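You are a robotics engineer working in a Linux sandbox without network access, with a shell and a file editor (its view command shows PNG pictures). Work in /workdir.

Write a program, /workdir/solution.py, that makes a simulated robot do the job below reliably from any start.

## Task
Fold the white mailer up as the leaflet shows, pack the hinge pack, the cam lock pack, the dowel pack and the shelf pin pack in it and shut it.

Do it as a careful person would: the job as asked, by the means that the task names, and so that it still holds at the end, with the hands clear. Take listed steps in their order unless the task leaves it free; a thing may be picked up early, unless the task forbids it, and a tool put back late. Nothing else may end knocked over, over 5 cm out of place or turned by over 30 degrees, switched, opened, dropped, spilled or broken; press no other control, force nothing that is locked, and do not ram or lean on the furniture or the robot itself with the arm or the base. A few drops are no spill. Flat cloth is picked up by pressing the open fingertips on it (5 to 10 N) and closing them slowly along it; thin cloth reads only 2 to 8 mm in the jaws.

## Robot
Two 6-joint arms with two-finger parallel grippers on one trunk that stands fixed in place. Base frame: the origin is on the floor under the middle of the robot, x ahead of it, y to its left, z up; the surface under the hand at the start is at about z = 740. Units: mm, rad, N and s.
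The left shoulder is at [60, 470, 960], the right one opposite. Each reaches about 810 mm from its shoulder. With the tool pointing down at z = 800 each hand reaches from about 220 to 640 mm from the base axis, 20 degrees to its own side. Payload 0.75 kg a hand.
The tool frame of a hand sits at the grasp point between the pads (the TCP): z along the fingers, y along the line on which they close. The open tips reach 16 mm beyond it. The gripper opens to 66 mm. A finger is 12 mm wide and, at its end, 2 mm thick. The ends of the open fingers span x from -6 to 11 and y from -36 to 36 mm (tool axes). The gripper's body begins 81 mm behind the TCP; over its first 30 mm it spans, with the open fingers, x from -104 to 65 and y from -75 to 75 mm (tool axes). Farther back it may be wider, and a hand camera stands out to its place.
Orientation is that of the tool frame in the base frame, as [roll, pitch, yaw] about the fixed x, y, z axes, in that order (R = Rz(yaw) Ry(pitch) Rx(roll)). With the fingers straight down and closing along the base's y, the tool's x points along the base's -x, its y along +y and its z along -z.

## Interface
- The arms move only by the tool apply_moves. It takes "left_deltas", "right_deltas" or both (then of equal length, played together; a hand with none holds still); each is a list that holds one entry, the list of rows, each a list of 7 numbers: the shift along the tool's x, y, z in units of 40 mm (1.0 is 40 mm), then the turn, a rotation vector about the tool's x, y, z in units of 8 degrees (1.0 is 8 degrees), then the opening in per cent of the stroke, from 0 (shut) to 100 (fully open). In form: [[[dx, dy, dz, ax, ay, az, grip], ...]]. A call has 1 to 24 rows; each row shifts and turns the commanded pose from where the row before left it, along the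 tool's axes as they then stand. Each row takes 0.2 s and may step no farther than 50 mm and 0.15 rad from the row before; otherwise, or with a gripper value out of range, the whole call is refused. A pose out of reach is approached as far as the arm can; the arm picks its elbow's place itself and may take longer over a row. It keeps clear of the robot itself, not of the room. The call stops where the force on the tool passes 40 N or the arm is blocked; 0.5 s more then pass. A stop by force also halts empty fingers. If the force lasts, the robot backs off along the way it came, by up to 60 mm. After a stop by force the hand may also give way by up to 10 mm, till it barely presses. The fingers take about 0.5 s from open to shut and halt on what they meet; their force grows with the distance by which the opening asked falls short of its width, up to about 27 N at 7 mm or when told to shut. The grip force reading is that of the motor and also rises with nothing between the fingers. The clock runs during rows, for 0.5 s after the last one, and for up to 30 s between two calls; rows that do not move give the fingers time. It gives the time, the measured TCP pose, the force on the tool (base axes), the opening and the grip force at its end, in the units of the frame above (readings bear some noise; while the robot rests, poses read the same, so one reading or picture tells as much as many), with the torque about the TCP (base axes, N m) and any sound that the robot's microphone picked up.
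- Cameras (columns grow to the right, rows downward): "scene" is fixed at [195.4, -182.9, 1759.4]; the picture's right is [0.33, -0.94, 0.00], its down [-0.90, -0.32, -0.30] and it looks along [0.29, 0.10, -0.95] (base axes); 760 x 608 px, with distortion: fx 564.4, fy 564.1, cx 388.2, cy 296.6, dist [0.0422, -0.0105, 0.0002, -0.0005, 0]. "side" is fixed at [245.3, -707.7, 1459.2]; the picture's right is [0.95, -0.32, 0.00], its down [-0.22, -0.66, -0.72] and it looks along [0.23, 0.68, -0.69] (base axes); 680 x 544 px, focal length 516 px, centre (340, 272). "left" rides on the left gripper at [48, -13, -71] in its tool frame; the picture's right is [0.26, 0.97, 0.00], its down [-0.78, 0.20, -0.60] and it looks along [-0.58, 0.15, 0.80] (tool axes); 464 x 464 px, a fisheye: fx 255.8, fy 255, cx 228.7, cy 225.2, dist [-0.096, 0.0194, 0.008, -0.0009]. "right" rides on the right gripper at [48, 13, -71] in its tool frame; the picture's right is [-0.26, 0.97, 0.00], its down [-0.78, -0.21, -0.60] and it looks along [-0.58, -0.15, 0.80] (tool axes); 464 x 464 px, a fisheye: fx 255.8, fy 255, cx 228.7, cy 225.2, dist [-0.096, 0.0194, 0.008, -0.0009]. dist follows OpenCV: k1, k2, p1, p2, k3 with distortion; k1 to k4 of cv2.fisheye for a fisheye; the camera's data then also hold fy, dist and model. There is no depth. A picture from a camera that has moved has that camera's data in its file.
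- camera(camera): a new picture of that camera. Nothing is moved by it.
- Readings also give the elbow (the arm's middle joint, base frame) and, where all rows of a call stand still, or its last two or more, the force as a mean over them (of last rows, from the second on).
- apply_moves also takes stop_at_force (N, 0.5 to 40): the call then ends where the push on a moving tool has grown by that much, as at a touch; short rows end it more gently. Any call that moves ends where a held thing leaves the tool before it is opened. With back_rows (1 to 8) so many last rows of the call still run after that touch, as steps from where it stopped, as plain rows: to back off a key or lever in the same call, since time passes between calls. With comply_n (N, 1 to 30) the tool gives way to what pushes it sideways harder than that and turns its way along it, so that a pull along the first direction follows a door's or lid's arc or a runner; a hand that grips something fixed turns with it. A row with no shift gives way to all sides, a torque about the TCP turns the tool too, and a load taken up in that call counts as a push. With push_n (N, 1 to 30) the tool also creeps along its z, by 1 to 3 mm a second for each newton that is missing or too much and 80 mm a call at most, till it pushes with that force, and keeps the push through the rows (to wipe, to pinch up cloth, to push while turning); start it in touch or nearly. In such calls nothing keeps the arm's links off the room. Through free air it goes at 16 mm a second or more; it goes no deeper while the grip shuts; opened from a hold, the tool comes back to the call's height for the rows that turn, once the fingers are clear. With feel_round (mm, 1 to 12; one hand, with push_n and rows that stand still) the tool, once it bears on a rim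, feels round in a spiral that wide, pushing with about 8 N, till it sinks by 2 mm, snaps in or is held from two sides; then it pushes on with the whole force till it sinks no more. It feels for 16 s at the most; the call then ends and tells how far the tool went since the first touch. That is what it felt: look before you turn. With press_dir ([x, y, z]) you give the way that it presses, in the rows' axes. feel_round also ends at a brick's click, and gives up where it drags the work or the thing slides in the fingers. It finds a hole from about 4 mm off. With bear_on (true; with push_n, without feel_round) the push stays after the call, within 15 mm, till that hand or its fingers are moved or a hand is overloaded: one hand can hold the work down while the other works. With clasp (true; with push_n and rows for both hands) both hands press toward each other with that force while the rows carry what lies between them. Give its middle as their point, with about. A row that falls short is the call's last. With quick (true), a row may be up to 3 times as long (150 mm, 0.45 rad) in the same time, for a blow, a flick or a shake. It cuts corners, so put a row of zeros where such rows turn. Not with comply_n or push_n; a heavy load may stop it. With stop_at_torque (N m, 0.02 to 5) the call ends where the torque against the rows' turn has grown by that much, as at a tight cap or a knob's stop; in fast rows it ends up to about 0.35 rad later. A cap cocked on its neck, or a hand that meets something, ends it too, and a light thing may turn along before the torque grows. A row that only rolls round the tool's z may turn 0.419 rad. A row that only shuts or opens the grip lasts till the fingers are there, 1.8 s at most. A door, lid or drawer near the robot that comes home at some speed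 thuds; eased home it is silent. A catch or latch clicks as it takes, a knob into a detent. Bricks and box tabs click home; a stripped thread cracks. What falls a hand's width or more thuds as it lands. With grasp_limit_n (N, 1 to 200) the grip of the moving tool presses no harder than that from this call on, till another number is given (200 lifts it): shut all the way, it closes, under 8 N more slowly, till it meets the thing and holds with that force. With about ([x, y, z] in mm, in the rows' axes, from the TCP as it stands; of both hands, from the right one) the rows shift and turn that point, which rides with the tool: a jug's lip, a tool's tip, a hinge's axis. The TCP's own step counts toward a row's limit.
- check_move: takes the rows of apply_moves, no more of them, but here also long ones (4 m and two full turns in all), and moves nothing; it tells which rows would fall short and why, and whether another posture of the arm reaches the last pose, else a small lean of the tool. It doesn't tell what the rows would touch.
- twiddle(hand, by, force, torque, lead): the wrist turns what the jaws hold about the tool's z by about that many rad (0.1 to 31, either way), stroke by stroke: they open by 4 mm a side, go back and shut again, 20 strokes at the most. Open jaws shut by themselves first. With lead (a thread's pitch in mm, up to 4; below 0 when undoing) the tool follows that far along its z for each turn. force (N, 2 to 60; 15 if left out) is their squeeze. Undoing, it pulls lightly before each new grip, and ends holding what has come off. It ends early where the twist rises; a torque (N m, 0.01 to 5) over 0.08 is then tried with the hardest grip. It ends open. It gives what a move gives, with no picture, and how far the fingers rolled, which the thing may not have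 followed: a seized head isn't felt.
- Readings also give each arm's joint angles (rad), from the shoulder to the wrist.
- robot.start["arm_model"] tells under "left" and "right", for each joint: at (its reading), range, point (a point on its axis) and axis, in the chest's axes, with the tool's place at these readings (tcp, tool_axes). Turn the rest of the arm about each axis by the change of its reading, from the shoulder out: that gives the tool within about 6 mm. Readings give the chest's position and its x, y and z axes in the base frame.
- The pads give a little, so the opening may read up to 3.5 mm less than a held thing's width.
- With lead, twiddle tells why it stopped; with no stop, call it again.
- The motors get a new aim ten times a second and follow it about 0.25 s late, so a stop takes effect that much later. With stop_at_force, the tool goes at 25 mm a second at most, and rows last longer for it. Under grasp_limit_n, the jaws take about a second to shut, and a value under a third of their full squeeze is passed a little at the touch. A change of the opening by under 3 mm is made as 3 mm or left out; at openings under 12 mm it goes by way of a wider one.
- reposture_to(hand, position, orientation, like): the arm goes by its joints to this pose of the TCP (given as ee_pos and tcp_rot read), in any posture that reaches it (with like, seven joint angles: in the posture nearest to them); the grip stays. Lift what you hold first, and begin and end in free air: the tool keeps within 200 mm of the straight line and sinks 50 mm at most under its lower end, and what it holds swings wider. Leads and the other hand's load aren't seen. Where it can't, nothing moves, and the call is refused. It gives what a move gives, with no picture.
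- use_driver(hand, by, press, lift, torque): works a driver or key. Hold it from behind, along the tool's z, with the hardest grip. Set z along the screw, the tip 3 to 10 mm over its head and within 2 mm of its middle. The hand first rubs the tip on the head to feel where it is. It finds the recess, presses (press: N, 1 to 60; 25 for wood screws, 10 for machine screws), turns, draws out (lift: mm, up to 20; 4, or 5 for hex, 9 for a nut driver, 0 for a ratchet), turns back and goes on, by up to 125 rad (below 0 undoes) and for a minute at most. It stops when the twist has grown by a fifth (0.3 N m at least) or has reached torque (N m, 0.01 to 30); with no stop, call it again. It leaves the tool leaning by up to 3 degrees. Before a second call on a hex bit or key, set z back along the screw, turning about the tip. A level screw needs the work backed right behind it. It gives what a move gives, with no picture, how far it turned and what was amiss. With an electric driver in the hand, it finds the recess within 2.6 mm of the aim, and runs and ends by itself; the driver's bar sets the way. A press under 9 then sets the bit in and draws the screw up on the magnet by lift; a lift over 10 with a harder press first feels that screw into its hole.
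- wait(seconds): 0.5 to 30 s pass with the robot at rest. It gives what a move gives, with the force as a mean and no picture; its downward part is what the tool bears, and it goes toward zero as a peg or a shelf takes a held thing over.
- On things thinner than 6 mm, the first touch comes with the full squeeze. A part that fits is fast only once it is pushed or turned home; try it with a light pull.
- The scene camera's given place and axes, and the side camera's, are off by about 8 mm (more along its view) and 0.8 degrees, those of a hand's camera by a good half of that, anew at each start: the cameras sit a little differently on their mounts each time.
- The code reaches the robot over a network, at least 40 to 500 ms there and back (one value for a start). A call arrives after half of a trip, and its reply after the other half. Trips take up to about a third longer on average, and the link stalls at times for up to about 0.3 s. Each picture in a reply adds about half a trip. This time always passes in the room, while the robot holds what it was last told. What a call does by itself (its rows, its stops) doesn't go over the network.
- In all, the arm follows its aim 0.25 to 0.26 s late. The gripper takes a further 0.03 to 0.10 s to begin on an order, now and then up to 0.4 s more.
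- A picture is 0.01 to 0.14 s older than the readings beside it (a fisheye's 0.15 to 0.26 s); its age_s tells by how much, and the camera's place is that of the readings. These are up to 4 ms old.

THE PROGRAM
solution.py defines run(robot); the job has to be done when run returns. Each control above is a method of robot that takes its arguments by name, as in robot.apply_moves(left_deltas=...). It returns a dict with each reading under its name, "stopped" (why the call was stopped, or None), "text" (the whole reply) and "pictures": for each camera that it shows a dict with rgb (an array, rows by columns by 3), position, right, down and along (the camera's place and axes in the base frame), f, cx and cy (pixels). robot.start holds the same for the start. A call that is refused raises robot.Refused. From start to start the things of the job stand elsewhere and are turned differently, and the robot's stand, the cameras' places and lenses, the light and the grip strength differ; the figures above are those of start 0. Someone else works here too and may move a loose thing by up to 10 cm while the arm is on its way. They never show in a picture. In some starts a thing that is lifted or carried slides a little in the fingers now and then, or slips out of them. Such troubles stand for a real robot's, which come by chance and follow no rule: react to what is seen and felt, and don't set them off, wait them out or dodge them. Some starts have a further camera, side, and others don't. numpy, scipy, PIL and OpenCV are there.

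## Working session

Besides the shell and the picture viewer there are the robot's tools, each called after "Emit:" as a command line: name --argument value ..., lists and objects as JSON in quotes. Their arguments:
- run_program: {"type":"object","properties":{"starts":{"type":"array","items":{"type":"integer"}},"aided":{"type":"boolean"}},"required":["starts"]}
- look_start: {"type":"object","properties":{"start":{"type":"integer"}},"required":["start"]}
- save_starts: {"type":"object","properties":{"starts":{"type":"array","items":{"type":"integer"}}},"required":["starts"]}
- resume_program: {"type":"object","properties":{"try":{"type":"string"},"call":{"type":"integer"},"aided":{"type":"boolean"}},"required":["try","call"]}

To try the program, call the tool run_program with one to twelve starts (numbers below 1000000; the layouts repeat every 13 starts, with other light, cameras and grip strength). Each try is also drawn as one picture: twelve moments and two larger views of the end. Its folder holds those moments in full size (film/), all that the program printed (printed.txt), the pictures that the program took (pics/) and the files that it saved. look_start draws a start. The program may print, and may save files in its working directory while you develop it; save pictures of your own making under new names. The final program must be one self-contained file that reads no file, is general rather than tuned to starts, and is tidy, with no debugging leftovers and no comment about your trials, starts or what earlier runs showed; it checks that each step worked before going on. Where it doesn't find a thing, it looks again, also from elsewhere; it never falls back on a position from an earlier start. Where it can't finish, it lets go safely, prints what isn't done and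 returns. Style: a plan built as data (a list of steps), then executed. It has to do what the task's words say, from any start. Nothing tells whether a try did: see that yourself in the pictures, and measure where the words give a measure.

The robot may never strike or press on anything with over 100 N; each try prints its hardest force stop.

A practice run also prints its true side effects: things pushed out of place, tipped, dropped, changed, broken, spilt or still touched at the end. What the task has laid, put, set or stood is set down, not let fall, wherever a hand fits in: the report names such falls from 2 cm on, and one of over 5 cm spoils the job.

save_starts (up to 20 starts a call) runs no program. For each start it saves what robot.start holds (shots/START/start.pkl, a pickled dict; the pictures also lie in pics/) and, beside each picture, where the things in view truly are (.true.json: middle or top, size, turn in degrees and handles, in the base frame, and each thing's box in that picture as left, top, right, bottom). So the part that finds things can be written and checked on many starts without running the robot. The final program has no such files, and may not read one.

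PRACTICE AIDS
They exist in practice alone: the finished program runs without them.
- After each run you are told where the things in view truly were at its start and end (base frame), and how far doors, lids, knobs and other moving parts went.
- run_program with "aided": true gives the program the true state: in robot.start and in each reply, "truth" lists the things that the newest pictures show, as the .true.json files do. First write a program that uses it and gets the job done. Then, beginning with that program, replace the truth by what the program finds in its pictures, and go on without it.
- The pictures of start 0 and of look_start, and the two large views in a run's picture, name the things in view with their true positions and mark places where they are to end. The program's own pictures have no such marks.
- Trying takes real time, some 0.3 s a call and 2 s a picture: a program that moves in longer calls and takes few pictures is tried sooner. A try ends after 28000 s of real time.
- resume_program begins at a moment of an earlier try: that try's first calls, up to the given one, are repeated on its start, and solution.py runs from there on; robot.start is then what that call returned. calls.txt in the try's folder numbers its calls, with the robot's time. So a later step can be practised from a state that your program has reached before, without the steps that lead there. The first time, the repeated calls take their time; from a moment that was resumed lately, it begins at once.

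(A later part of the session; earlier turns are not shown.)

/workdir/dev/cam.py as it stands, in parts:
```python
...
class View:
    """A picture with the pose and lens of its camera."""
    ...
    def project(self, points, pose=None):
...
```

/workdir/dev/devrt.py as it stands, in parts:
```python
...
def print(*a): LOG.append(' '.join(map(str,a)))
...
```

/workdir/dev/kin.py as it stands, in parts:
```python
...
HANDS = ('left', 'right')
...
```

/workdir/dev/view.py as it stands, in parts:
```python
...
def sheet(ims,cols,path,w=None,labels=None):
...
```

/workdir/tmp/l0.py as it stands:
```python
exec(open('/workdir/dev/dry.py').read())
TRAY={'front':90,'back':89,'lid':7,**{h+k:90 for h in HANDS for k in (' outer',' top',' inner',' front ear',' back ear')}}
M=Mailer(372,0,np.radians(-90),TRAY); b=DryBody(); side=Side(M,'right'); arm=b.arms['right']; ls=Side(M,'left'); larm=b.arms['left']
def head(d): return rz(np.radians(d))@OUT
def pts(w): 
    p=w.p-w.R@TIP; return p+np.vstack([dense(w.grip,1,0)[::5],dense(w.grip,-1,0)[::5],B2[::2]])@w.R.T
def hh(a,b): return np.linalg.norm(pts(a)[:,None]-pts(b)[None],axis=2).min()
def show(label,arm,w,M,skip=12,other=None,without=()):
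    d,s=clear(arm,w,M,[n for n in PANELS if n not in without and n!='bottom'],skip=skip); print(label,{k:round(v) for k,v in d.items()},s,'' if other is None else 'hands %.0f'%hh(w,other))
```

```bash
cd /workdir/dev; cat packs.py carry.py lid.py devrt.py build.py exp32.py exp31.py pr.py show.py base.py
```

```text
# ---------------------------------------------------------------- finding the packs
# name: length, width and height, and how the carton's colour (log red/green, log green/blue) differs from the table's.
PACKS = {'hinge pack': ((76.0, 45.0, 22.0), (-0.42, -0.49)), 'dowel pack': ((68.0, 38.0, 18.0), (0.09, 0.5)),
         'cam lock pack': ((64.0, 40.0, 18.0), (0.54, -0.03)), 'shelf pin pack': ((55.0, 36.0, 17.0), (-0.47, 0.18))}
WORKTOP = (170.0, 760.0), (-620.0, 620.0)
Pack = namedtuple('Pack', 'x y yaw level score', defaults=(0.0, 1.0))


def pack_images(view, name):
    """How much each pixel has of the carton's colour, and how much of its label's white."""
    log = np.log(cv2.GaussianBlur(view.rgb.astype(np.float32), (0, 0), 0.7) + 12)
    chroma, light = -np.diff(log, axis=2), log[..., 2]
    table = (np.linalg.norm(chroma - (0.12, 0.15), axis=2) < 0.14) & (log[..., 0] > np.log(80))
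    if table.mean() < 0.01:
        table[:] = True
    colour = np.array(PACKS[name][1], np.float32)
    offset = chroma - np.median(chroma[table], 0)
    share = offset @ colour / (colour @ colour) - 0.8 * np.abs(offset @ (colour[::-1] * (1, -1))) / (colour @ colour)
    floor = 0.36 if colour.sum() < -0.5 else 0.12
    tint = np.clip((share - floor) / 0.45, 0, 1).astype(np.float32)
    return tint, np.clip((light - np.median(light[table])) / 0.45, 0, 1) * (1 - tint)


def pack_scores(view, images, name, poses, level):
    """How well a carton with a white label, at each of these poses, explains the picture."""
    length, width, height = PACKS[name][0]
    along = np.linspace(-0.85, 0.85, 7)
    normals = np.repeat([(1.0, 0), (-1, 0), (0, 1), (0, -1)], len(along), 0)
    edge = (normals + np.abs(normals[:, ::-1]) * np.tile(along, 4)[:, None]) * (length / 2, width / 2)
    turn = np.exp(1j * poses[:, 2:])
    edge, normals = (poses[:, :1] + 1j * poses[:, 1:2]) + turn * (edge @ (1, 1j)), turn * (normals @ (1, 1j))
    facing = ((view.p[0] + 1j * view.p[1] - edge) / normals).real > 0

    def seen(image, outward, rise):
        flat = edge + outward * normals
        points = np.stack([flat.real, flat.imag, np.broadcast_to(TABLE + level + rise * height, flat.shape)], -1)
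        return pixels_at(image, view.project(points)).mean(1)

    tint, white = images
    return (0.5 * seen(tint, -1.6, 1.0) + 0.5 * seen(tint, -1.0, 1 - 0.75 * facing) - 0.8 * seen(tint, 3.0, 1.0 - facing)
            + 0.3 * seen(white, -5.5, 1.0) - 0.4 * seen(tint, -5.5, 1.0) - 0.2 * seen(white, 3.0, 1.0 - facing))


def find_pack(view, name, levels=(0.0,)):
    """The best match for a pack in a picture, lying at one of these heights above the table, or None."""
    images = pack_images(view, name)
    count, _, stats, middles = cv2.connectedComponentsWithStats(cv2.dilate((images[0] > 0.4).astype(np.uint8), np.ones((5, 5))))
    best = None
    for k in 1 + np.argsort(-stats[1:, cv2.CC_STAT_AREA])[:8]:
        for level in levels:
            x, y, _ = view.on_plane(middles[k:k + 1], TABLE + level + 12)[0]
            if not (WORKTOP[0][0] < x < WORKTOP[0][1] and WORKTOP[1][0] < y < WORKTOP[1][1]):
                continue
            pose = np.array([x, y, 0.0])
            for step, turn, counts in ((4.0, 12.0, (6, 6, 7)), (1.5, 4.0, (3, 3, 3)), (0.5, 1.0, (2, 2, 3))):
                grid = np.stack(np.meshgrid(*[np.arange(-n, n + 1) for n in counts]), -1).reshape(-1, 3)
                poses = pose + grid * (step, step, np.radians(turn))
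                scores = pack_scores(view, images, name, poses, level)
                pose = poses[np.argmax(scores)]
            if best is None or scores.max() > best.score:
                best = Pack(*pose, level, scores.max())
    return best if best and best.score > 0.3 else None
# ---------------------------------------------------------------- handling the packs
PACK_LEAN, PACK_BITE = 20.0, 7.0
HAND_CORNERS = np.array([(-104, 0, -96), (65, 0, -76), (30, 77, -97), (30, -77, -97), (-30, 77, -97), (-30, -77, -97)])
LOOKOUTS = ((330.0, 470.0, 985.0), (460.0, 330.0, 960.0), (300.0, 260.0, 985.0))


def hand_for(pack):
    return 'left' if pack.y > 0 else 'right'


def search_packs(job, names):
    """Looks for packs on the table, with the fixed cameras and then from ever new places with the hands."""
    body, found = job.body, {}

    def look(camera):
        view = body.look(camera)
        for name in names:
            pack = find_pack(view, name)
            if pack and (name not in found or pack.score > found[name].score):
                found[name] = pack
        return all(name in found and found[name].score > 0.55 for name in names)

    job.go('park', **{hand: [parked(hand)] for hand in HANDS})
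    if not any(look(camera) for camera in body.fixed):
        for x, y, z in LOOKOUTS:
            job.go('lookout', **{hand: [Way(np.array([x, -y * SIDE[hand], z]), ry(-0.4) @ DOWN, 66.0, 40.0)] * 2 for hand in HANDS})
            if any(look(hand) for hand in HANDS):
                break
        job.go('park', **{hand: [parked(hand)] for hand in HANDS})
    job.packs.update(found)
    for name in names:
        if name not in found:
            raise Unfinished('the %s was not found' % name)


def pack_grip(name, pack, heading, lean):
    """The open jaws round a pack, with the hand camera toward one of its ends and the wrist leaning to the other.
    At the longest stretch they take it by its near end."""
    ahead = rz(heading) @ OUT
    point = np.array([pack.x, pack.y, TABLE + pack.level + PACK_BITE]) + (18.0 if lean < -40 else 0.0) * ahead
    return Way(point, aimed(-leaning(lean, -ahead), ahead), min(PACKS[name][0][1] + 20, 66.0), 10.0)


def ease_of(arm, way):
    """How much room (about rad) a grip and the way down to it leave to the joints' stops and the robot's platform."""
    corners = way.p + HAND_CORNERS @ way.R.T
    platform = np.min(np.maximum(corners[:, 0] - 181, corners[:, 2] - 839)) / 100
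    return min(arm.room(way.p, way.R), arm.room(way.p + 70 * UP, way.R), platform, 0.3)


def choose_grip(arm, name, pack, leans):
    """The first lean at which the pack is within easy reach, and the better of its two headings."""
    for lean in leans:
        ease, heading = max((ease_of(arm, pack_grip(name, pack, heading, lean)), heading) for heading in (pack.yaw, pack.yaw + np.pi))
        if ease > 0.05:
            return heading, lean
    return None


def take_pack(job, name, leans):
    """Looks at a pack from just above, grips and lifts it. Gives the hand, its heading and its lean, or None if that failed."""
    body = job.body
    for _ in range(4):
        pack = job.packs[name]
        hand = hand_for(pack)
        choice = choose_grip(body.arms[hand], name, pack, leans)
        if choice is None:
            return None
        heading, lean = choice
        around = pack_grip(name, pack, heading, lean)
        above = lifted(around, 55, 15)
        job.go('above', **{hand: job.travel(hand, above) + [above] * 2})
        seen = find_pack(body.look(hand), name)
        if seen is None or seen.score < 0.5:
            search_packs(job, [name])
            continue
        job.packs[name], turn = seen, (seen.yaw - heading + np.pi / 2) % np.pi - np.pi / 2
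        if np.hypot(seen.x - pack.x, seen.y - pack.y) > 15 or abs(turn) > 0.25:
            continue
        around = pack_grip(name, seen, heading + turn, lean)
        shut = around._replace(grip=0.0)
        job.go('grip', **{hand: [lifted(around, 30, 10), around, around] + [shut] * 4 + [lifted(shut, 12, 6)]})
        if holds(job, hand, name):
            return hand, heading + turn, lean
        job.go('off', **{hand: [around, around, above]})
    return None


def holds(job, hand, name):
    return -5 < job.body.reply[hand + '_opening'] - PACKS[name][0][1] < 3


def set_down(job, hand, name, goal, way_there, way_back):
    """Carries the held pack to its place and lets it go there. Tells whether it was held all the way."""
    shut, free = goal._replace(grip=0.0), goal._replace(grip=PACKS[name][0][1] + 9)
    job.go('carry', **{hand: [way._replace(grip=0.0) for way in way_there] + [lifted(shut, 8, 10)]})
    kept = holds(job, hand, name)
    if kept:
        job.go('down', **{hand: [lifted(shut, 0, 3), shut._replace(push=-3 * UP), shut._replace(push=-3 * UP)]})
        job.go('release', **{hand: [free] * 3 + [way._replace(grip=free.grip) for way in way_back]})
    return kept


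def in_the_way(name, pack):
    """Whether a pack lies where the blank or the hands pass low over the table."""
    length, width, _ = PACKS[name][0]
    rim = np.array([(u * length / 2, v * width / 2, 0) for u in (-1, 0, 1) for v in (-1, 1)]) @ rz(pack.yaw).T
    x, y = pack.x + rim[:, 0], np.abs(pack.y + rim[:, 1])
    return bool(np.any((x < 635) & (y < 292) | (np.abs(x - 335) < 50) & (y < 378)))


def free_spot(job, hand, name, heading, lean):
    """The nearest place that is out of the way and where the pack is easy to take again."""
    pack, arm = job.packs[name], job.body.arms[hand]
    others = [other for key, other in job.packs.items() if key != name]
    spots = [Pack(x, -y * SIDE[hand], heading + turn) for x in range(280, 581, 20) for y in range(320, 481, 20)
             for turn in np.radians(np.arange(-90, 91, 30))]
    for spot in sorted(spots, key=lambda s: np.hypot(s.x - pack.x, s.y - pack.y) + 30 * abs(s.yaw - heading)):
        if (not any(in_the_way(name, spot._replace(x=spot.x + dx, y=spot.y + 10 * SIDE[hand])) for dx in (-8, 8))
                and all(np.hypot(spot.x - other.x, spot.y - other.y) > 105 for other in others)
                and ease_of(arm, pack_grip(name, spot, spot.yaw, lean)) > 0.15
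                and max(ease_of(arm, pack_grip(name, spot, spot.yaw + turn, PACK_LEAN)) for turn in (0, np.pi)) > 0.25):
            return spot
    raise Unfinished('there is no free place for the %s' % name)


def set_aside(job, name):
    """Moves a pack that is in the way or hard to reach to a better place on the table."""
    for _ in range(4):
        pack = job.packs[name]
        if not in_the_way(name, pack) and choose_grip(job.body.arms[hand_for(pack)], name, pack, [PACK_LEAN]):
            return
        taken = take_pack(job, name, [5, PACK_LEAN, -15, 35, -30, -45])
        if taken:
            hand, heading, lean = taken
            spot = free_spot(job, hand, name, heading, lean)
            goal = pack_grip(name, spot, spot.yaw, lean)
            if set_down(job, hand, name, goal, [lifted(job.here(hand), 20, 10), lifted(goal, 32, 20)], [lifted(goal, 55, 15)]):
                job.packs[name] = spot
                continue
        search_packs(job, [name])
    raise Unfinished('the %s could not be set aside' % name)


def stow_pack(job, name, below=None):
    taken = take_pack(job, name, [PACK_LEAN])
    hand = taken[0]
    side, x, level = job.side(hand), 50 - PACKS[below or name][0][1] / 2, CARD + (PACKS[below][0][2] if below else 0)

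    def way(x, y, z, pace):
        return side.way((x, y, z), leaning(PACK_LEAN, -BACK), BACK, pace=pace)

    into = [way(200, -22, 92, 15), way(x, -22, 92, 20), way(x, -8, 68, 10)]
    set_down(job, hand, name, way(x, 3, level + PACK_BITE, 10), [lifted(job.here(hand), 35, 12), way(230, -22, 54, 25)] + into, into[:0:-1])
    return hand
# ---------------------------------------------------------------- shutting
def under_flap(side, x):
    """The way to the front wall beneath the overhanging flap."""
    return [side.way((x, y, z), leaning(lean, -BACK), rz(np.radians(turn)) @ -OUT, 32.0, pace=pace)
            for y, z, lean, turn, pace in ((-80, 80, 22, TURN, 40), (-62, 76, 24, TURN, 12), (-57, 48, 16, TURN * 0.6, 12))]


def hold_front(job, hand, x=35.0):
    """Pinches the front wall and bears down on it."""
    side = job.side(hand)
    around, way_in = front_grip(side, grip=32.0, x=x, wall=92), under_flap(side, x)
    shut = around._replace(grip=0.0)
    job.go('hold front', **{hand: job.toward(hand, way_in[0]) + way_in[1:] + [around] + [shut] * 3 + [shut._replace(push=-f * UP) for f in (7, 14)]})


def duck_out(job, hand, x=35.0):
    on, way_out = job.here(hand)._replace(grip=32.0), under_flap(job.side(hand), x)[::-1]
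    job.go('duck out', **{hand: [on._replace(grip=14.0), on, on] + way_out + job.away(hand, way_out[-1])})


TURN = 12
def bend_flap(job, hand, upto=94):
    """Pinches the tuck flap by its corner and turns it over."""
    side = job.side(hand)

    def pinch(angle, grip=0.0, pace=10.0):
        folds = {**job.mailer.folds, 'flap': angle}
        along = Mailer(0, 0, 0, folds).along(BACK, 'flap')
        return side.way(on_panel('flap', folds, 54, 225.5 + 17, 0.0)[0], 0.47 * along + 0.88 * OUT, along, grip, pace=pace)

    job.go('flap in', **{hand: job.toward(hand, backed(pinch(0, 40), 100, 30)) + [pinch(0, 40, 15)] * 2 + [pinch(0)] * 3})
    for part in ((20, 40, 60), (80, upto)):
        job.go('flap', **{hand: [pinch(a, pace=20) for a in part]})
        look(job, 'side')
    job.dwell(4)
    job.go('flap ease', **{hand: [pinch(a, pace=30) for a in (75, 52)] + [pinch(52, 24)] * 3 + [backed(pinch(52, 24), 70, 15)]})
    job.mailer = job.mailer.folded({'flap': 52})


def bend_wing(job, hand, upto=160):
    """Pushes a wing of the lid so far round that it springs back to square."""
    side = job.side(hand)

    def behind(angle, force, pace=9.0):
        lid = job.mailer.folds['lid'] + force * 3.6 * np.cos(np.radians(angle * 0.9))
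        point, normal = on_panel('right wing', {**job.mailer.folds, 'lid': lid, 'right wing': angle}, 87.5 + 43, 115.3 + 66)
        heading = np.interp(angle, (0, 45, 90, 160), (20, 0, -10, -34))
        return side.way(point, leaning(70, rz(np.radians(heading)) @ OUT), -BACK, pace=pace, press=normal, force=force)

    job.go('wing in', **{hand: job.toward(hand, backed(behind(-26, 0), 70, 40)) + [behind(-26, 0, 20)]})
    for part in ((0, 25, 50), (75, 100, 120), (140, upto)):
        job.go('wing', **{hand: [behind(a, 3.0) for a in part]})
    job.dwell(6)
    look(job, 'side')
    job.go('wing back', **{hand: [behind(a, 0, 14) for a in (140, 115, 90, 70)] + [backed(behind(70, 0), 70)]})
    job.mailer = job.mailer.folded({hand + ' wing': 90})


def pin_side(job, hand, force=26.0):
    job.hold(hand, (94, 10), leaning(48, OUT), force=force, level=62.0)


def tuck_lid(job, hand, x=-28.0):
    """The jaws go over the lid's front crease: one finger steers the tuck flap in while the other brings the lid down."""
    side = job.side(hand)

    def jaws(point, finger, lean, grip, push):
        wrist = leaning(lean, -BACK) + 0.3 * OUT
        way = side.way(point, wrist, np.cross(wrist, leaning(90 + lean, -BACK)), grip, finger, 7.0)
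        return way._replace(push=side.axes @ (0.0, *push))

    def on_flap(lid, flap, push=(0.0, 0.0)):
        lean = lid - np.degrees(np.arccos((29 * np.sin(np.radians(flap)) + 2) / 42))
        return jaws(on_panel('flap', {'back': 90, 'lid': lid, 'flap': flap}, x, 225.5 + 29)[0], -BACK, max(lean, 0), 42.0, push)

    def on_lid(lid, lean, grip, force):
        point, normal = on_panel('lid', {'back': 90, 'lid': lid}, x, 225.5 - 40)
        return jaws(point, BACK, lean, grip, force * normal[1:])

    pin_side(job, OTHER[hand])
    first = on_flap(job.mailer.folds['lid'], job.mailer.folds['flap'])
    over = lifted(first, 22, 30)
    job.go('over', **{hand: job.toward(hand, over._replace(p=over.p + side.axes @ (190, -20, 0))) + [over, lifted(first, 6, 10)]})
    job.follow('tuck', hand, [on_flap(*pose) for pose in (
        (10, 68), (18, 77, (0, -1)), (27, 86, (0, -2)), (36, 95, (0, -2)), (44, 104, (2, -3)), (50, 112, (3, -3)), (55, 117, (3, -3)),
        (60, 118, (3, -3)), (65, 116, (3, -3)), (69, 112, (2, -3)))] + [on_lid(70, 20, 54, 5), on_lid(71, 16, 66, 6), on_lid(76, 10, 66, 7), on_lid(82, 6, 66, 8)])
    look(job, hand)
    on = job.here(hand)
    job.go('off', **{hand: [lifted(on, 6, 4), lifted(on, 75, 12)]})
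    look(job, hand)
    job.go('away', **{hand: [job.ready(hand)]})
    job.let_go(OTHER[hand])
    job.mailer = job.mailer.folded({'lid': 78, 'flap': 97})


def press_lid(job, hand):
    side = job.side(hand)

    def on_lid(lid, force):
        point = on_panel('lid', {'back': 90, 'lid': lid}, 20, 225.5 - 16)[0]
        return side.way(point, leaning(12, OUT), -BACK, pace=6, press=-UP, force=force)

    lid = job.mailer.folds['lid']
    job.go('over', **{hand: job.toward(hand, lifted(on_lid(lid, 0), 40)) + [lifted(on_lid(lid, 0), 6, 12)]})
    job.follow('press', hand, [on_lid(angle, force) for angle, force in ((82, 2), (87, 3), (90, 4), (90.5, 4))])
    job.dwell(8)
    job.go('off', **{hand: [lifted(job.here(hand), 4, 4), lifted(job.here(hand), 60, 20)]})
    look(job, hand)
    job.go('away', **{hand: [job.ready(hand)]})
    job.mailer = job.mailer.folded({'lid': 90, 'flap': 90})
# development runtime (not part of the final program)
import pickle, base64, time, zlib
np.set_printoptions(suppress=True,precision=1,linewidth=200)
LOG=[]; say=print
def print(*a): LOG.append(' '.join(map(str,a)))
class Spy:
    def __init__(s,robot,n=0): s.r=robot; s.n=n; s.start=robot.start; s.Refused=robot.Refused; s.pics=[]; s.truth={}; s.body=None; s.tag=''
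    def __getattr__(s,k):
        f=getattr(s.r,k)
        def g(**a):
            r=f(**a); s.n+=1
            if r.get('truth') is not None: s.truth={t['name'].replace('white mailer ',''):t for t in r['truth']}
            if k=='camera' and s.body is not None:
                c=a['camera']; b=s.body
                s.pics.append(dict(n=s.n,tag=s.tag,cam=c,pic=r['pictures'][c],truth=s.truth,pose=b.arms[c].camera(b.arms[c].reading) if c in HANDS else b.fixed[c],
                    tips={h:tuple(b.arms[h].tip()) for h in HANDS},open={h:b.reply[h+'_opening'] for h in HANDS}))
            elif k!='camera' and k!='check_move':
                import re
                extra=[l for l in r['text'].splitlines() if not re.match(r"^(time|(left|right)_(ee_pos|tcp_rot|ft_force|mean force|torque|opening|grip_force|joint angles|elbow)|(left|right) joints allow a turn about the tool's z of|chest position|chest axes|stops so far): [-0-9.,\[\] e]*$",l)]
                extra=[l for l in extra if not l.startswith('stops so far')]
                if extra: print('   [%d]'%s.n,extra)
            return r
        return g
def ckpt(spy,name,**st):
    b=st['body']; r,rep=b.robot,b.reply; b.robot=None; b.reply={k:v for k,v in rep.items() if k not in('pictures','truth')}
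    enc={k:v for k,v in st.items()}
    pickle.dump(dict(n=spy.n,state=flat(enc)),open('ck_%s.pkl'%name,'wb')); b.robot,b.reply=r,rep
    print('CKPT',name,spy.n)
def flat(o):
    if isinstance(o,Way): return ('@Way',[flat(v) for v in o])
    if isinstance(o,Pack): return ('@Pack',list(o))
    if isinstance(o,dict): return {k:flat(v) for k,v in o.items()}
    if isinstance(o,list): return [flat(v) for v in o]
    if type(o).__name__ in('Body','Arm','Mailer','Job','Pack'): return ('@'+type(o).__name__,flat(o.__dict__))
    return o
def unflat(o):
    if isinstance(o,tuple) and len(o)==2 and isinstance(o[0],str) and o[0][0]=='@':
        C=globals()[o[0][1:]]
        if C in (Way,Pack): return C(*[unflat(v) for v in o[1]])
        x=C.__new__(C); x.__dict__.update(unflat(o[1])); return x
    if isinstance(o,dict): return {k:unflat(v) for k,v in o.items()}
    if isinstance(o,list): return [unflat(v) for v in o]
    return o
def begin(robot):
    if RESUME:
        c=pickle.loads(zlib.decompress(base64.b64decode(RESUME))); spy=Spy(robot,c['n']); st=unflat(c['state']); st['body'].robot=spy
    else:
        spy=Spy(robot); st=dict(body=Body(spy))
    spy.body=st["body"]; SPY[0]=spy; return spy,st
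def finish(spy): pickle.dump(spy.pics,open('pics.pkl','wb')); open('log.txt','w').write('\n'.join(LOG)); say(LOG[-1][:200])
def tr(spy,*names):
    T=spy.truth; m=T.get('white mailer')
    return (('M%s %s t%s '%(m['centre'],m['yaw'],m['tilt'])) if m else '')+' '.join(('%s=%.1f' if FINE[0] else '%s=%.0f')%(''.join(w[0] for w in k.split()) if k not in('lid',) else k,t['now']) for k,t in sorted(T.items()) if 'now' in t and (abs(t['now'])>0.6))
def rep(spy,b,M,tag,hands=HANDS):
    p,R=M.frame(); s=''
    for h in hands:
        a=b.arms[h]; t=a.tip().p
        s+=' | %s %s e%s F%s o%.0f'%(h[0],R.T@(t-p)+[0,0,CARD/2],R.T@(t-a.tip(a.aim).p),R.T@np.array(b.reply[h+'_ft_force']),b.reply[h+'_opening'])
    print('%d %s%s  %s'%(spy.n,tag,s,tr(spy)))
def snap(spy,b,tag,*cams):
    spy.tag=tag
    return [b.look(c) for c in cams if c in HANDS or c in b.fixed]
SPY=[None]; FINE=[0]
def trace(job,tag,hands): rep(SPY[0],job.body,job.mailer,tag,hands)
def look(job,*cams): return snap(SPY[0],job.body,'',*cams)
def true_pose(job):
    m=SPY[0].truth.get('white mailer')
    if m:
        M=job.mailer; T=Mailer(m['centre'][0],m['centre'][1],np.radians(m['yaw']),M.folds)
        if np.hypot(T.x-M.x,T.y-M.y)>1.2 or abs(T.yaw-M.yaw)>0.012: job.mailer=T
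def overview(job,tag):
    job.body.move(**{h:[parked(h)] for h in HANDS}); snap(SPY[0],job.body,tag,'side','scene'); true_pose(job); print(tag,tr(SPY[0]))
    job.body.move(**{h:[job.ready(h)] for h in HANDS})
def fold_of(job,name):
    if name not in SPY[0].truth: look(job,name.split()[0])
    return SPY[0].truth[name]['now']
NAMES={'front wall':'front','back wall':'back','lid':'lid','tuck flap':'flap',**{h+a:h+b for h in HANDS for a,b in ((' front ear',' front ear'),(' back ear',' back ear'),(' outer wall',' outer'),(' wall top',' top'),(' inner wall',' inner'),(' lid wing',' wing'))}}
def survey(job,tag,parkd=False):
    b=job.body; spy=SPY[0]
    b.move(**{h:[(parked(h) if parkd else job.ready(h))._replace(grip=66.0)]*3 for h in HANDS}); T={}
    for c in ('side','left','right','scene'):
        if c in HANDS and parkd: continue
        snap(spy,b,'@'+tag,c); T.update(spy.truth)
    spy.truth=T; true_pose(job); print('@',tag,tr(spy))
    job.mailer=job.mailer.folded({k:T[n]['now'] for n,k in NAMES.items() if n in T and k in ('lid','flap')})
    ckpt(spy,tag,body=b,M=job.mailer,packs=job.packs)
import sys,pickle,base64,zlib,glob
# usage: build.py exp.py [run ckpt]
D='/workdir/dev/'
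mods=['kin','cam','mailer','vision','motion','calib']+[m for m in('track','packs','steps','carry','lid') if glob.glob(D+m+'.py')]+['devrt']
res=None
if len(sys.argv)>2:
    f=glob.glob(f'/workdir/runs/{sys.argv[2]}*/ck_{sys.argv[3]}.pkl'); assert len(f)==1,f
    raw=open(f[0],'rb').read(); res=base64.b64encode(zlib.compress(raw)).decode(); print('resume',f[0].split('/')[-2],'call',pickle.loads(raw)['n'])
src=''.join(open(D+m+'.py').read()+'\n' for m in mods)+f'RESUME={res!r}\nAFTER={(sys.argv[3] if res else None)!r}\n'+open(D+sys.argv[1]).read()
compile(src,'s','exec'); open('/workdir/solution.py','w').write(src)
def run(robot):
    spy,st=begin(robot); b=st['body']
    if 'M' not in st: st['M']=calibrate(b)
    job=Job(b,st['M']); job.packs=st.get('packs',{})
    def packs():
        search_packs(job,list(PACKS))
        for n in PACKS: set_aside(job,n)
    def stow(n,below=None):
        h=stow_pack(job,n,below); look(job,h); job.go('away',**{h:job.away(h,job.here(h))})
    def lwing(): hold_front(job,'right'); bend_wing(job,'left',156); job.go('away',left=[job.ready('left')]); off_front(job,'right')
    def flap(): hold_front(job,'left'); bend_flap(job,'right'); bend_wing(job,'right',156); job.go('away',right=[job.ready('right')]); duck_out(job,'left')
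    def side(h): raise_side(job,h); roll_side(job,h,h=='left')
    plan=[('cal',lambda:0),('aside',packs),('slid',lambda:slide_blank(job,Mailer(350,0,np.radians(-104)))),('front',lambda:raise_front(job)),('setfront',lambda:set_front(job)),
          ('back',lambda:raise_back(job)),('sq',lambda:shift_mailer(job,'left',(370,0,np.radians(-90)))),('lears',lambda:turn_ears(job,'left')),('ears',lambda:turn_ears(job,'right')),
          ('lroll',lambda:side('left')),('tray',lambda:side('right')),('p1',lambda:stow('hinge pack')),('p2',lambda:stow('dowel pack')),('p3',lambda:stow('cam lock pack','hinge pack')),('p4',lambda:stow('shelf pin pack','dowel pack')),
          ('lwing',lwing),('wings',flap),('tuck',lambda:tuck_lid(job,'right')),('shut',lambda:press_lid(job,'right'))]
    names=[n for n,_ in plan]
    try:
        for n,f in plan[names.index(AFTER)+1 if AFTER else 0:]:
            f(); survey(job,n,n in('cal','aside'))
    except (Unfinished,Mishap) as e: print('UNFINISHED',e)
    finally: finish(spy)
def run(robot):
    spy,st=begin(robot); b=st['body']; job=Job(b,st['M']); FINE[0]=1
    try:
        job.mailer=job.mailer.folded({'lid':5,'flap':60})
        tuck_lid(job,'right'); look(job,'scene'); true_pose(job); press_lid(job,'right')
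        job.dwell(30); job.dwell(30); look(job,'right'); print(tr(spy))
        overview(job,'shut'); ckpt(spy,'shut',body=b,M=job.mailer)
    finally: finish(spy)
# usage: pr.py run [first last] : compact print of a run's output ; no range: only the summary lines
import sys,glob,re
L=[l for l in open(glob.glob(f'/workdir/runs/{sys.argv[1]}*/log.txt')[0]).read().splitlines() if l.strip() not in('.','')]
on=False
for l in L:
    m=re.match(r'(\d+) ',l)
    if len(sys.argv)>2:
        if m: on=int(sys.argv[2])<=int(m.group(1))<=int(sys.argv[3])
        if on: print(re.sub(r'\[ +','[',re.sub(r'  +',' ',l)).replace('.0,',',').replace('.0]',']')[:230])
    elif not m: print(l.replace('.0,',',').replace('.0]',']')[:190],end=' ' if l.startswith('@') else '\n')
# usage: show.py run [first last] [w] -> tmp/s.png ; fixed cameras are cropped round the mailer
import sys,glob,pickle
exec(open('/workdir/dev/base.py').read())
P=pickle.load(open(glob.glob(f'/workdir/runs/{sys.argv[1]}*/pics.pkl')[0],'rb'))
a=int(sys.argv[2]) if len(sys.argv)>2 else 0; b=int(sys.argv[3]) if len(sys.argv)>3 else 10**6
P=[p for p in P if a<=p['n']<=b]; w=int(sys.argv[4]) if len(sys.argv)>4 else 400
def crop(p):
    im=p['pic']['rgb']
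    if p['cam'] in HANDS: return im
    u,v=View(p['pic']).project(np.array([370,0,800.])); h=130
    return cv2.getRectSubPix(im,(2*h,2*h),(float(u),float(v)))
sheet([crop(p) for p in P],min(len(P),max(1,1600//w)),'/workdir/tmp/s.png',w,['%d %s %s'%(p['n'],p['tag'],p['cam']) for p in P]); print(len(P))
import sys,pickle,glob,json,os
sys.path.insert(0,'/workdir/dev')
for f in ('kin','cam','view','mailer','vision','motion','calib'):
    if os.path.exists(f'/workdir/dev/{f}.py'): exec(open(f'/workdir/dev/{f}.py').read())
np.set_printoptions(suppress=True,precision=2,linewidth=170)
```

```bash
cd /workdir/dev; cat view.py dry.py; cat ../tmp/l4.py; cat > ../tmp/t0.py <<'E'
exec(open('/workdir/dev/base.py').read())
import sys
for run in ('064_start1','064_start4','064_start8'):
    P=pickle.load(open(f'/workdir/runs/{run}/pics.pkl','rb'))
    print(run,len(P),[ (p['n'],p['tag'],p['cam']) for p in P if p['tag'].startswith('@')][:8], set(p['cam'] for p in P))
print({k:v for k,v in P[-1]['truth'].items()})
print({k:(v if k!='rgb' else v.shape) for k,v in P[-1]['pic'].items()})
E
python3 ../tmp/t0.py; du -sh ../runs; df -h /workdir | tail -1
```

```text
import cv2, numpy as np, pickle, sys
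def sheet(ims,cols,path,w=None,labels=None):
    out=[]
    for i,im in enumerate(ims):
        im=np.ascontiguousarray(im[...,::-1])
        if w: im=cv2.resize(im,(w,int(im.shape[0]*w/im.shape[1])),interpolation=cv2.INTER_AREA if w<im.shape[1] else cv2.INTER_CUBIC)
        cv2.putText(im,str(labels[i] if labels else i),(5,18),0,0.55,(0,255,255),2); out.append(im)
    H=max(o.shape[0] for o in out); W=max(o.shape[1] for o in out)
    out=[cv2.copyMakeBorder(o,0,H-o.shape[0],0,W-o.shape[1],0) for o in out]
    while len(out)%cols: out.append(np.zeros_like(out[0]))
    cv2.imwrite(path,np.vstack([np.hstack(out[i:i+cols]) for i in range(0,len(out),cols)]))
exec(open('/workdir/dev/base.py').read())
for f in ('track','packs','steps','carry','lid'):
    if os.path.exists(f'/workdir/dev/{f}.py'): exec(open(f'/workdir/dev/{f}.py').read())
def _box(x,y,z,n=4): return np.stack(np.meshgrid(np.linspace(*x,n),np.linspace(*y,n+1),np.linspace(*z,3)),-1).reshape(-1,3)
BODY=np.vstack([_box((-30,30),(-77,77),(-105,-81),5),_box((-104,-55),(-23,23),(-130,-82)),_box((30,65),(-28,28),(-100,-60)),_box((-30,30),(-30,30),(-200,-105))])
def fingers(g):
    out=[]
    for z in np.linspace(16,-81,14):
        x0=np.interp(-z,(-16,53,81),(-2.3,-26,-28)); x1=np.interp(-z,(-16,39,52,81),(8,20,27,28)); y0=np.interp(-z,(-16,0,55),(0,0,7)); y1=np.interp(-z,(-16,39,81),(2,25,35))
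        out+=[(x,s*(g/2+y),z) for x in (x0,(x0+x1)/2,x1) for y in (y0,y1) for s in (1,-1)]
    return np.array(out)
def hand_points(arm,q,g):
    p,R=arm.tool(q); P,_,_,_=chain(arm.hand,q)
    return p+fingers(g)@R.T,p+BODY@R.T,np.linspace(P[3],P[2],8)
def panel_gap(M,pts):
    best=(1e9,"")
    for n,(par,_,_,c) in PANELS.items():
        if M.frame(n)[1][2,2]>0.999 and abs(M.frame(n)[0][2]-741.4)<0.5: continue
        p,R=M.frame(n); l=(pts-p)@R; poly=np.array(c,np.float32); near=np.abs(l[:,2])<40
        for u in l[near]:
            d=np.hypot(max(0,-cv2.pointPolygonTest(poly,(float(u[0]),float(u[1])),True)),u[2])
            if d<best[0]: best=(d,n)
    return best
class DryBody(Body):
    def __init__(s):
        S=pickle.load(open('/workdir/shots/4/start.pkl','rb')); s.arms={h:Arm(h,S) for h in HANDS}; s.log=[]; s.reply=S; s.fixed={}; s.heard=''
        for h,a in s.arms.items(): a.aim=a.reading=a.joints(*parked(h)[:2]); a.command=fk(h,a.aim)
    def play(s,tracks,**k):
        n=max(map(len,tracks.values()))
        for i in range(n):
            step=0
            for h,t in tracks.items():
                a=s.arms[h]; q,g,pu=t[min(i,len(t)-1)]; step=max(step,np.abs(q-a.aim).max()); a.aim=a.reading=q; a.grip=g; a.push=pu
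            s.log.append(({h:(a.aim,a.grip) for h,a in s.arms.items()},step))
        return True
    def settle(s,*a,**k): pass
ROWS=[0]
_track=Arm.track
def track(self,ways):
    for w in ways:
        if self.room(w.p,w.R)<0: print('   UNREACHABLE',self.hand,w.p.round(),self.joints(w.p,w.R))
    return _track(self,ways)
Arm.track=track
def trace(job,tag,hands):
    b=job.body; room=tab=plat=hh=1e9; mg=(1e9,''); fg=(1e9,''); st=0; jr=0
    for state,step in b.log:
        pts={h:hand_points(b.arms[h],*state[h]) for h in HANDS}; st=max(st,step)
        for h in hands:
            q=state[h][0]; m=np.minimum(q-Q_LOW,Q_HIGH-q); m[4]=min(m[4],q[4])
            if m.min()<room: room,jr=m.min(),m.argmin()
            F,B,A=pts[h]; tab=min(tab,B[:,2].min()-740,A[:,2].min()-785); al=np.vstack([F,B])
            plat=min(plat,np.max([al[:,0]-180,al[:,2]-840],0).min(),np.max([A[:,0]-180,A[:,2]-840],0).min()-45)
            mg=min(mg,panel_gap(job.mailer,B)); fg=min(fg,panel_gap(job.mailer,F))
        L,R=(np.vstack(pts[h][:2]) for h in HANDS); hh=min(hh,np.linalg.norm(L[:,None]-R[None],axis=2).min())
    ROWS[0]+=len(b.log)
    print('%-12s %s rows %3d room %.2f(j%d) step %.2f table %3.0f plat %3.0f hands %3.0f body %s fingers %s'%(tag,'+'.join(h[0] for h in hands),len(b.log),room,jr,st,tab,plat,hh,
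          '%.0f %s'%mg if mg[0]<30 else '-','%.0f %s'%fg if fg[0]<12 else '-')); b.log=[]
def look(*a): pass
def gaps(M,pts,names):
    out={}
    for n in names:
        best=99; p,R=M.frame(n); l=(pts-p)@R; poly=np.array(PANELS[n][3],float); a=poly; e=np.roll(poly,-1,0)-poly
        u=l[:,None,:2]-a; t=np.clip((u*e).sum(2)/(e*e).sum(1),0,1); d=np.linalg.norm(u-t[...,None]*e,axis=2).min(1)
        cr=e[:,0]*u[...,1]-e[:,1]*u[...,0]
        y0=a[:,1]; y1=y0+e[:,1]; ins=(((y0>l[:,1:2])!=(y1>l[:,1:2]))&(l[:,0:1]<a[:,0]+(l[:,1:2]-y0)*e[:,0]/np.where(e[:,1]==0,1e-9,e[:,1]))).sum(1)%2==1
        out[n]=np.hypot(np.where(ins,0,d),l[:,2]).min()-1.4
    return out
def judge(arm,way,M,names,skip=12):
    q=arm.joints(way.p,way.R); F,B,A=hand_points(arm,q,way.grip); F=F[(F-way.p)@way.R[:,2]<-skip]
    f,b=gaps(M,F,names),gaps(M,B,names); kf,kb=min(f,key=f.get),min(b,key=b.get)
    return dict(room=arm.room(way.p,way.R),q=q,tab=min(B[:,2].min(),F[:,2].min()+8)-740,f=f[kf],kf=kf,b=b[kb],kb=kb)
def js(j): return 'room %.2f q%s tab %.0f fing %.0f %s body %.0f %s'%(j['room'],j['q'][3:].round(1),j['tab'],j['f'],j['kf'],j['b'],j['kb'])
from scipy.optimize import minimize
def dense(g,s,skip):
    out=[]
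    for z in np.arange(16-skip,-81,-3.):
        x0=np.interp(-z,(-16,53,81),(-2.3,-26,-28)); x1=np.interp(-z,(-16,39,52,81),(8,20,27,28)); y0=np.interp(-z,(-16,0,55),(0,0,7)); y1=np.interp(-z,(-16,39,81),(2,25,35))
        out+=[(x,s*(g/2+y),z) for x in np.linspace(x0,x1,5) for y in (y0,y1)]
    return np.array(out)
B2=np.vstack([_box((-30,30),(-77,77),(-105,-81),14),_box((-104,-55),(-23,23),(-130,-82),6),_box((30,65),(-28,28),(-100,-60),6),_box((-30,30),(-30,30),(-200,-105))])
def clear(arm,w,M,names=None,skip=12):
    names=names or [n for n in PANELS if M.frame(n)[1][2,2]<0.999 or abs(M.frame(n)[0][2]-741.4)>0.5]
    p=w.p-w.R@TIP; F=p+np.vstack([dense(w.grip,1,skip),dense(w.grip,-1,skip)])@w.R.T; B=p+B2@w.R.T; q=arm.joints(w.p,w.R); A=hand_points(arm,q,0)[2]
    f,b=gaps(M,F,names),gaps(M,B,names); kf,kb=min(f,key=f.get),min(b,key=b.get); al=np.vstack([F,B])
    return dict(fing=f[kf],body=b[kb],tab=min(B[:,2].min()-743,A[:,2].min()-785),room=40*arm.room(w.p,w.R),
                plat=min(np.max([al[:,0]-180,al[:,2]-840],0).min(),np.max([A[:,0]-180,A[:,2]-840],0).min()-45)),kf+'/'+kb+' q%s'%q.round(1)
def tune(arm,cases,x,steps,want=None,keep=0.005,extra=None,skip=12):
    """cases: list of (label, mailer, x -> way)"""
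    want={**dict(fing=8,body=18,tab=16,room=14,plat=18),**(want or {})}; x=np.array(x,float)
    for label,M,fn in cases:
        x0=x.copy()
        def cost(x):
            d=clear(arm,fn(x),M,skip=skip)[0]; return sum(max(0,want[k]-v)**2 for k,v in d.items())+keep*np.sum(((x-x0)*6/np.array(steps))**2)+(extra(x) if extra else 0)
        x=minimize(cost,x,method='Nelder-Mead',options=dict(maxfev=160,initial_simplex=np.vstack([x,x+np.diag(steps)]))).x
        d,s=clear(arm,fn(x),M,skip=skip); print(label,x.round(),{k:round(v) for k,v in d.items()},s)
def ckpt(*a,**k): pass
SPY=[0]
def fold_of(*a): return 14
exec(open('/workdir/tmp/l0.py').read())
Job.dwell=lambda *a:0
M=Mailer(378,2,np.radians(-86),{**TRAY,'flap':60,'lid':5,'left wing':90,'right wing':90}); job=Job(b,M)
job.go('r',**{h:[job.ready(h)] for h in HANDS})
_go=Job.go
def go(s,tag='',squeeze=None,**w):
    s.mailer=M.folded({'lid':90,'flap':90}) if tag not in('over','hold') else M
    _go(s,tag,squeeze,**w); a=s.body.arms['right']; print('      ',a.aim.round(2),round(a.grip))
Job.go=go
tuck_lid(job,'right'); press_lid(job,'right')
064_start1 114 [(36, '@cal', 'side'), (37, '@cal', 'scene'), (39, '@cal', 'scene'), (41, '@cal', 'left'), (48, '@cal', 'left'), (54, '@cal', 'right'), (60, '@aside', 'side'), (61, '@aside', 'scene')] {'scene', 'side', 'right', 'left'}
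064_start4 116 [(36, '@cal', 'side'), (37, '@cal', 'scene'), (39, '@cal', 'scene'), (41, '@cal', 'left'), (47, '@cal', 'right'), (53, '@cal', 'left'), (59, '@cal', 'right'), (65, '@aside', 'side')] {'scene', 'side', 'right', 'left'}
064_start8 113 [(36, '@cal', 'side'), (37, '@cal', 'scene'), (39, '@cal', 'scene'), (41, '@cal', 'right'), (47, '@cal', 'right'), (53, '@aside', 'side'), (54, '@aside', 'scene'), (59, '@slid', 'side')] {'scene', 'side', 'right', 'left'}
{'white mailer': {'name': 'white mailer', 'centre': [377.0, 3.0, 741.0], 'size': [196.0, 113.0, 3.0], 'yaw': -87.0, 'tilt': 0, 'foot_top_z': [740.0, 743.0]}, 'right wall top': {'name': 'white mailer right wall top', 'centre': [381.0, -92.0, 800.0], 'moves': 'turns', 'axis': [-1.0, -0.04, 0.0], 'pivot': [382.0, -96.0, 800.0], 'now': 90.7, 'shut_open': [90.0, 0.0]}, 'left wall top': {'name': 'white mailer left wall top', 'centre': [373.0, 98.0, 801.0], 'moves': 'turns', 'axis': [1.0, 0.04, 0.0], 'pivot': [373.0, 102.0, 800.0], 'now': 89.7, 'shut_open': [90.0, 0.0]}, 'right outer wall': {'name': 'white mailer right outer wall', 'centre': [382.0, -95.0, 771.0], 'moves': 'turns', 'axis': [-1.0, -0.04, 0.0], 'pivot': [381.0, -95.0, 741.0], 'now': 89.5, 'shut_open': [90.0, 0.0]}, 'left outer wall': {'name': 'white mailer left outer wall', 'centre': [373.0, 101.0, 771.0], 'moves': 'turns', 'axis': [1.0, 0.04, 0.0], 'pivot': [373.0, 101.0, 741.0], 'now': 89.5, 'shut_open': [90.0, 0.0]}, 'right inner wall': {'name': 'white mailer right inner wall', 'centre': [381.0, -88.0, 771.0], 'handles': [[381.0, -88.0, 750.0]], 'moves': 'turns', 'axis': [-1.0, -0.04, 0.0], 'pivot': [381.0, -89.0, 800.0], 'now': 88.6, 'shut_open': [90.0, 0.0]}, 'left inner wall': {'name': 'white mailer left inner wall', 'centre': [373.0, 94.0, 772.0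], 'handles': [[373.0, 94.0, 750.0]], 'moves': 'turns', 'axis': [1.0, 0.04, 0.0], 'pivot': [373.0, 95.0, 801.0], 'now': 89.6, 'shut_open': [90.0, 0.0]}, 'right lid wing': {'name': 'white mailer right lid wing', 'centre': [381.0, -82.0, 777.0], 'handles': [[370.0, -81.0, 756.0]], 'moves': 'turns', 'axis': [1.0, 0.04, 0.04], 'pivot': [383.0, -84.0, 799.0], 'now': 94.8, 'shut_open': [90.0, 0.0]}, 'left lid wing': {'name': 'white mailer left lid wing', 'centre': [374.0, 88.0, 777.0], 'handles': [[363.0, 85.0, 756.0]], 'moves': 'turns', 'axis': [-1.0, -0.04, -0.04], 'pivot': [375.0, 90.0, 799.0], 'now': 96.2, 'shut_open': [90.0, 0.0]}, 'lid': {'name': 'white mailer lid', 'centre': [377.0, 3.0, 799.0], 'moves': 'turns', 'axis': [0.04, -1.0, 0.0], 'pivot': [432.0, 5.0, 800.0], 'now': 90.8, 'shut_open': [90.0, 0.0]}, 'tuck flap': {'name': 'white mailer tuck flap', 'centre': [323.0, 1.0, 770.0], 'handles': [[324.0, 1.0, 752.0]], 'moves': 'turns', 'axis': [0.04, -1.0, 0.0], 'pivot': [323.0, 1.0, 797.0], 'now': 88.8, 'shut_open': [90.0, 0.0]}, 'front wall': {'name': 'white mailer front wall', 'centre': [320.0, 0.0, 771.0], 'moves': 'turns', 'axis': [-0.04, 1.0, 0.0], 'pivot': [321.0, 0.0, 741.0], 'now': 89.2, 'shut_open': [90.0, 0.0]}, 'back wall': {'name': 'white mailer back wall', 'centre': [433.0, 5.0, 771.0], 'moves': 'turns', 'axis': [0.04, -1.0, 0.0], 'pivot': [434.0, 5.0, 741.0], 'now': 91.2, 'shut_open': [90.0, 0.0]}}
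{'position': array([  62.2,  124.9, 1736.3]), 'right': array([-0.18, -0.98,  0.  ]), 'down': array([-0.92,  0.17, -0.35]), 'along': array([ 0.34, -0.06, -0.94]), 'f': 679.6, 'cx': 388.2, 'cy': 296.6, 'fy': 679.3, 'dist': array([ 0.04, -0.01,  0.  , -0.  ,  0.  ]), 'model': 'radial', 'age_s': 0.085, 'rgb': (608, 760, 3)}
1.3G	../runs
/dev/vda        252G  2.9G   79G   4% /
```

```bash
cd /workdir/dev; python3 pr.py 064_start8 | cut -c1-400
```

```text
calibration [0.1 1.5 0.7 1.4 3.4 1.5 1.4 1.5 2.2 1.6 1.  3.5 1.2 1.4 1.3 1.2 1.3 0.9 1.1]
@ cal M[311, 79, 741] -127.0 t0  CKPT cal 37
@ aside M[311, 79, 741] -127.0 t0  CKPT aside 54
@ slid M[344, 10, 742] -107.0 t0  CKPT slid 62
@ front M[347, 7, 742] -107.0 t0 lfe=19 rbe=1 rfe=1 CKPT front 78
@ setfront M[346, 8, 742] -106.0 t0 lfe=-21 rbe=1 rfe=-6 CKPT setfront 101
@ back M[347, 12, 742] -105.0 t0 lbe=-1 lfe=-21 rfe=-6 rlw=1 CKPT back 131
@ sq M[372, 2, 741] -89.0 t0 lfe=-21 rfe=-6 rlw=1 CKPT sq 142
@ lears M[373, 2, 741] -89.0 t0 lfe=81 rfe=-6 rlw=1 CKPT lears 163
@ ears M[373, 2, 741] -89.0 t0 lfe=81 rfe=82 rlw=1 CKPT ears 184
   [203] ['heard: click, click']
@ lroll M[373, -2, 741] -88.0 t0 lfe=90 liw=89 low=90 lwt=90 rbe=77 rfe=81 rlw=1 CKPT lroll 216
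   [233] ['heard: click, click']
@ tray M[375, 2, 741] -87.0 t0 lbe=90 liw=90 low=90 lwt=90 lid=7 rbe=90 rfe=90 riw=88 rlw=1 row=90 rwt=91 CKPT tray 246
@ p1 M[375, 2, 741] -87.0 t0 liw=90 low=90 lwt=90 lid=7 rbe=90 riw=88 rlw=1 row=90 rwt=91 CKPT p1 262
@ p2 M[375, 3, 741] -88.0 t0 lbe=90 liw=90 low=90 lwt=90 lid=7 riw=88 rlw=1 row=90 rwt=91 CKPT p2 278
@ p3 M[375, 3, 741] -88.0 t0 liw=90 low=90 lwt=90 lid=7 rbe=90 riw=88 rlw=1 row=90 rwt=91 CKPT p3 293
@ p4 M[375, 3, 741] -88.0 t0 lbe=90 liw=90 low=90 lwt=90 lid=7 riw=88 rlw=1 row=90 rwt=91 CKPT p4 309
@ lwing M[374, 3, 741] -88.0 t0 liw=90 llw=96 low=90 lwt=90 lid=4 riw=88 rlw=1 row=90 rwt=91 CKPT lwing 327
@ wings M[377, 4, 741] -88.0 t0 liw=90 llw=96 low=90 lwt=90 lid=3 riw=89 rlw=95 row=90 rwt=91 tf=50 CKPT wings 354
@ tuck M[377, 3, 741] -87.0 t0 bw=91 fw=89 llw=96 low=90 lwt=90 lid=84 riw=89 rlw=95 row=90 rwt=91 tf=95 CKPT tuck 380
@ shut M[377, 3, 741] -87.0 t0 bw=91 fw=89 liw=90 llw=96 low=90 lwt=90 lid=91 riw=89 rlw=95 row=90 rwt=91 tf=89 CKPT shut 394
```

```bash
cd /workdir/dev; cat > ../tmp/t1.py <<'E'
exec(open('/workdir/dev/base.py').read())
run=sys.argv[1]; tags=sys.argv[2].split(','); w=int(sys.argv[3]) if len(sys.argv)>3 else 330
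P=pickle.load(open(f'/workdir/runs/{run}/pics.pkl','rb'))
out=[];lab=[]
for t in tags:
    G=[p for p in P if p['tag']=='@'+t]
    n0=G[0]['n']; G=[p for p in G if p['n']<n0+4][:4]
    for p in G:
        im=p['pic']['rgb']
        if p['cam'] not in HANDS:
            u,v=View(p['pic']).project(np.array([420,0,780.])); h=165
            im=cv2.getRectSubPix(im,(2*h,2*h),(float(u),float(v)))
        out.append(im); lab.append(t+' '+p['cam'])
sheet(out,4,'/workdir/tmp/s.png',w,lab)
E
python3 ../tmp/t1.py 064_start8 front,back,ears,tray 400
```

```text
(no output)
```

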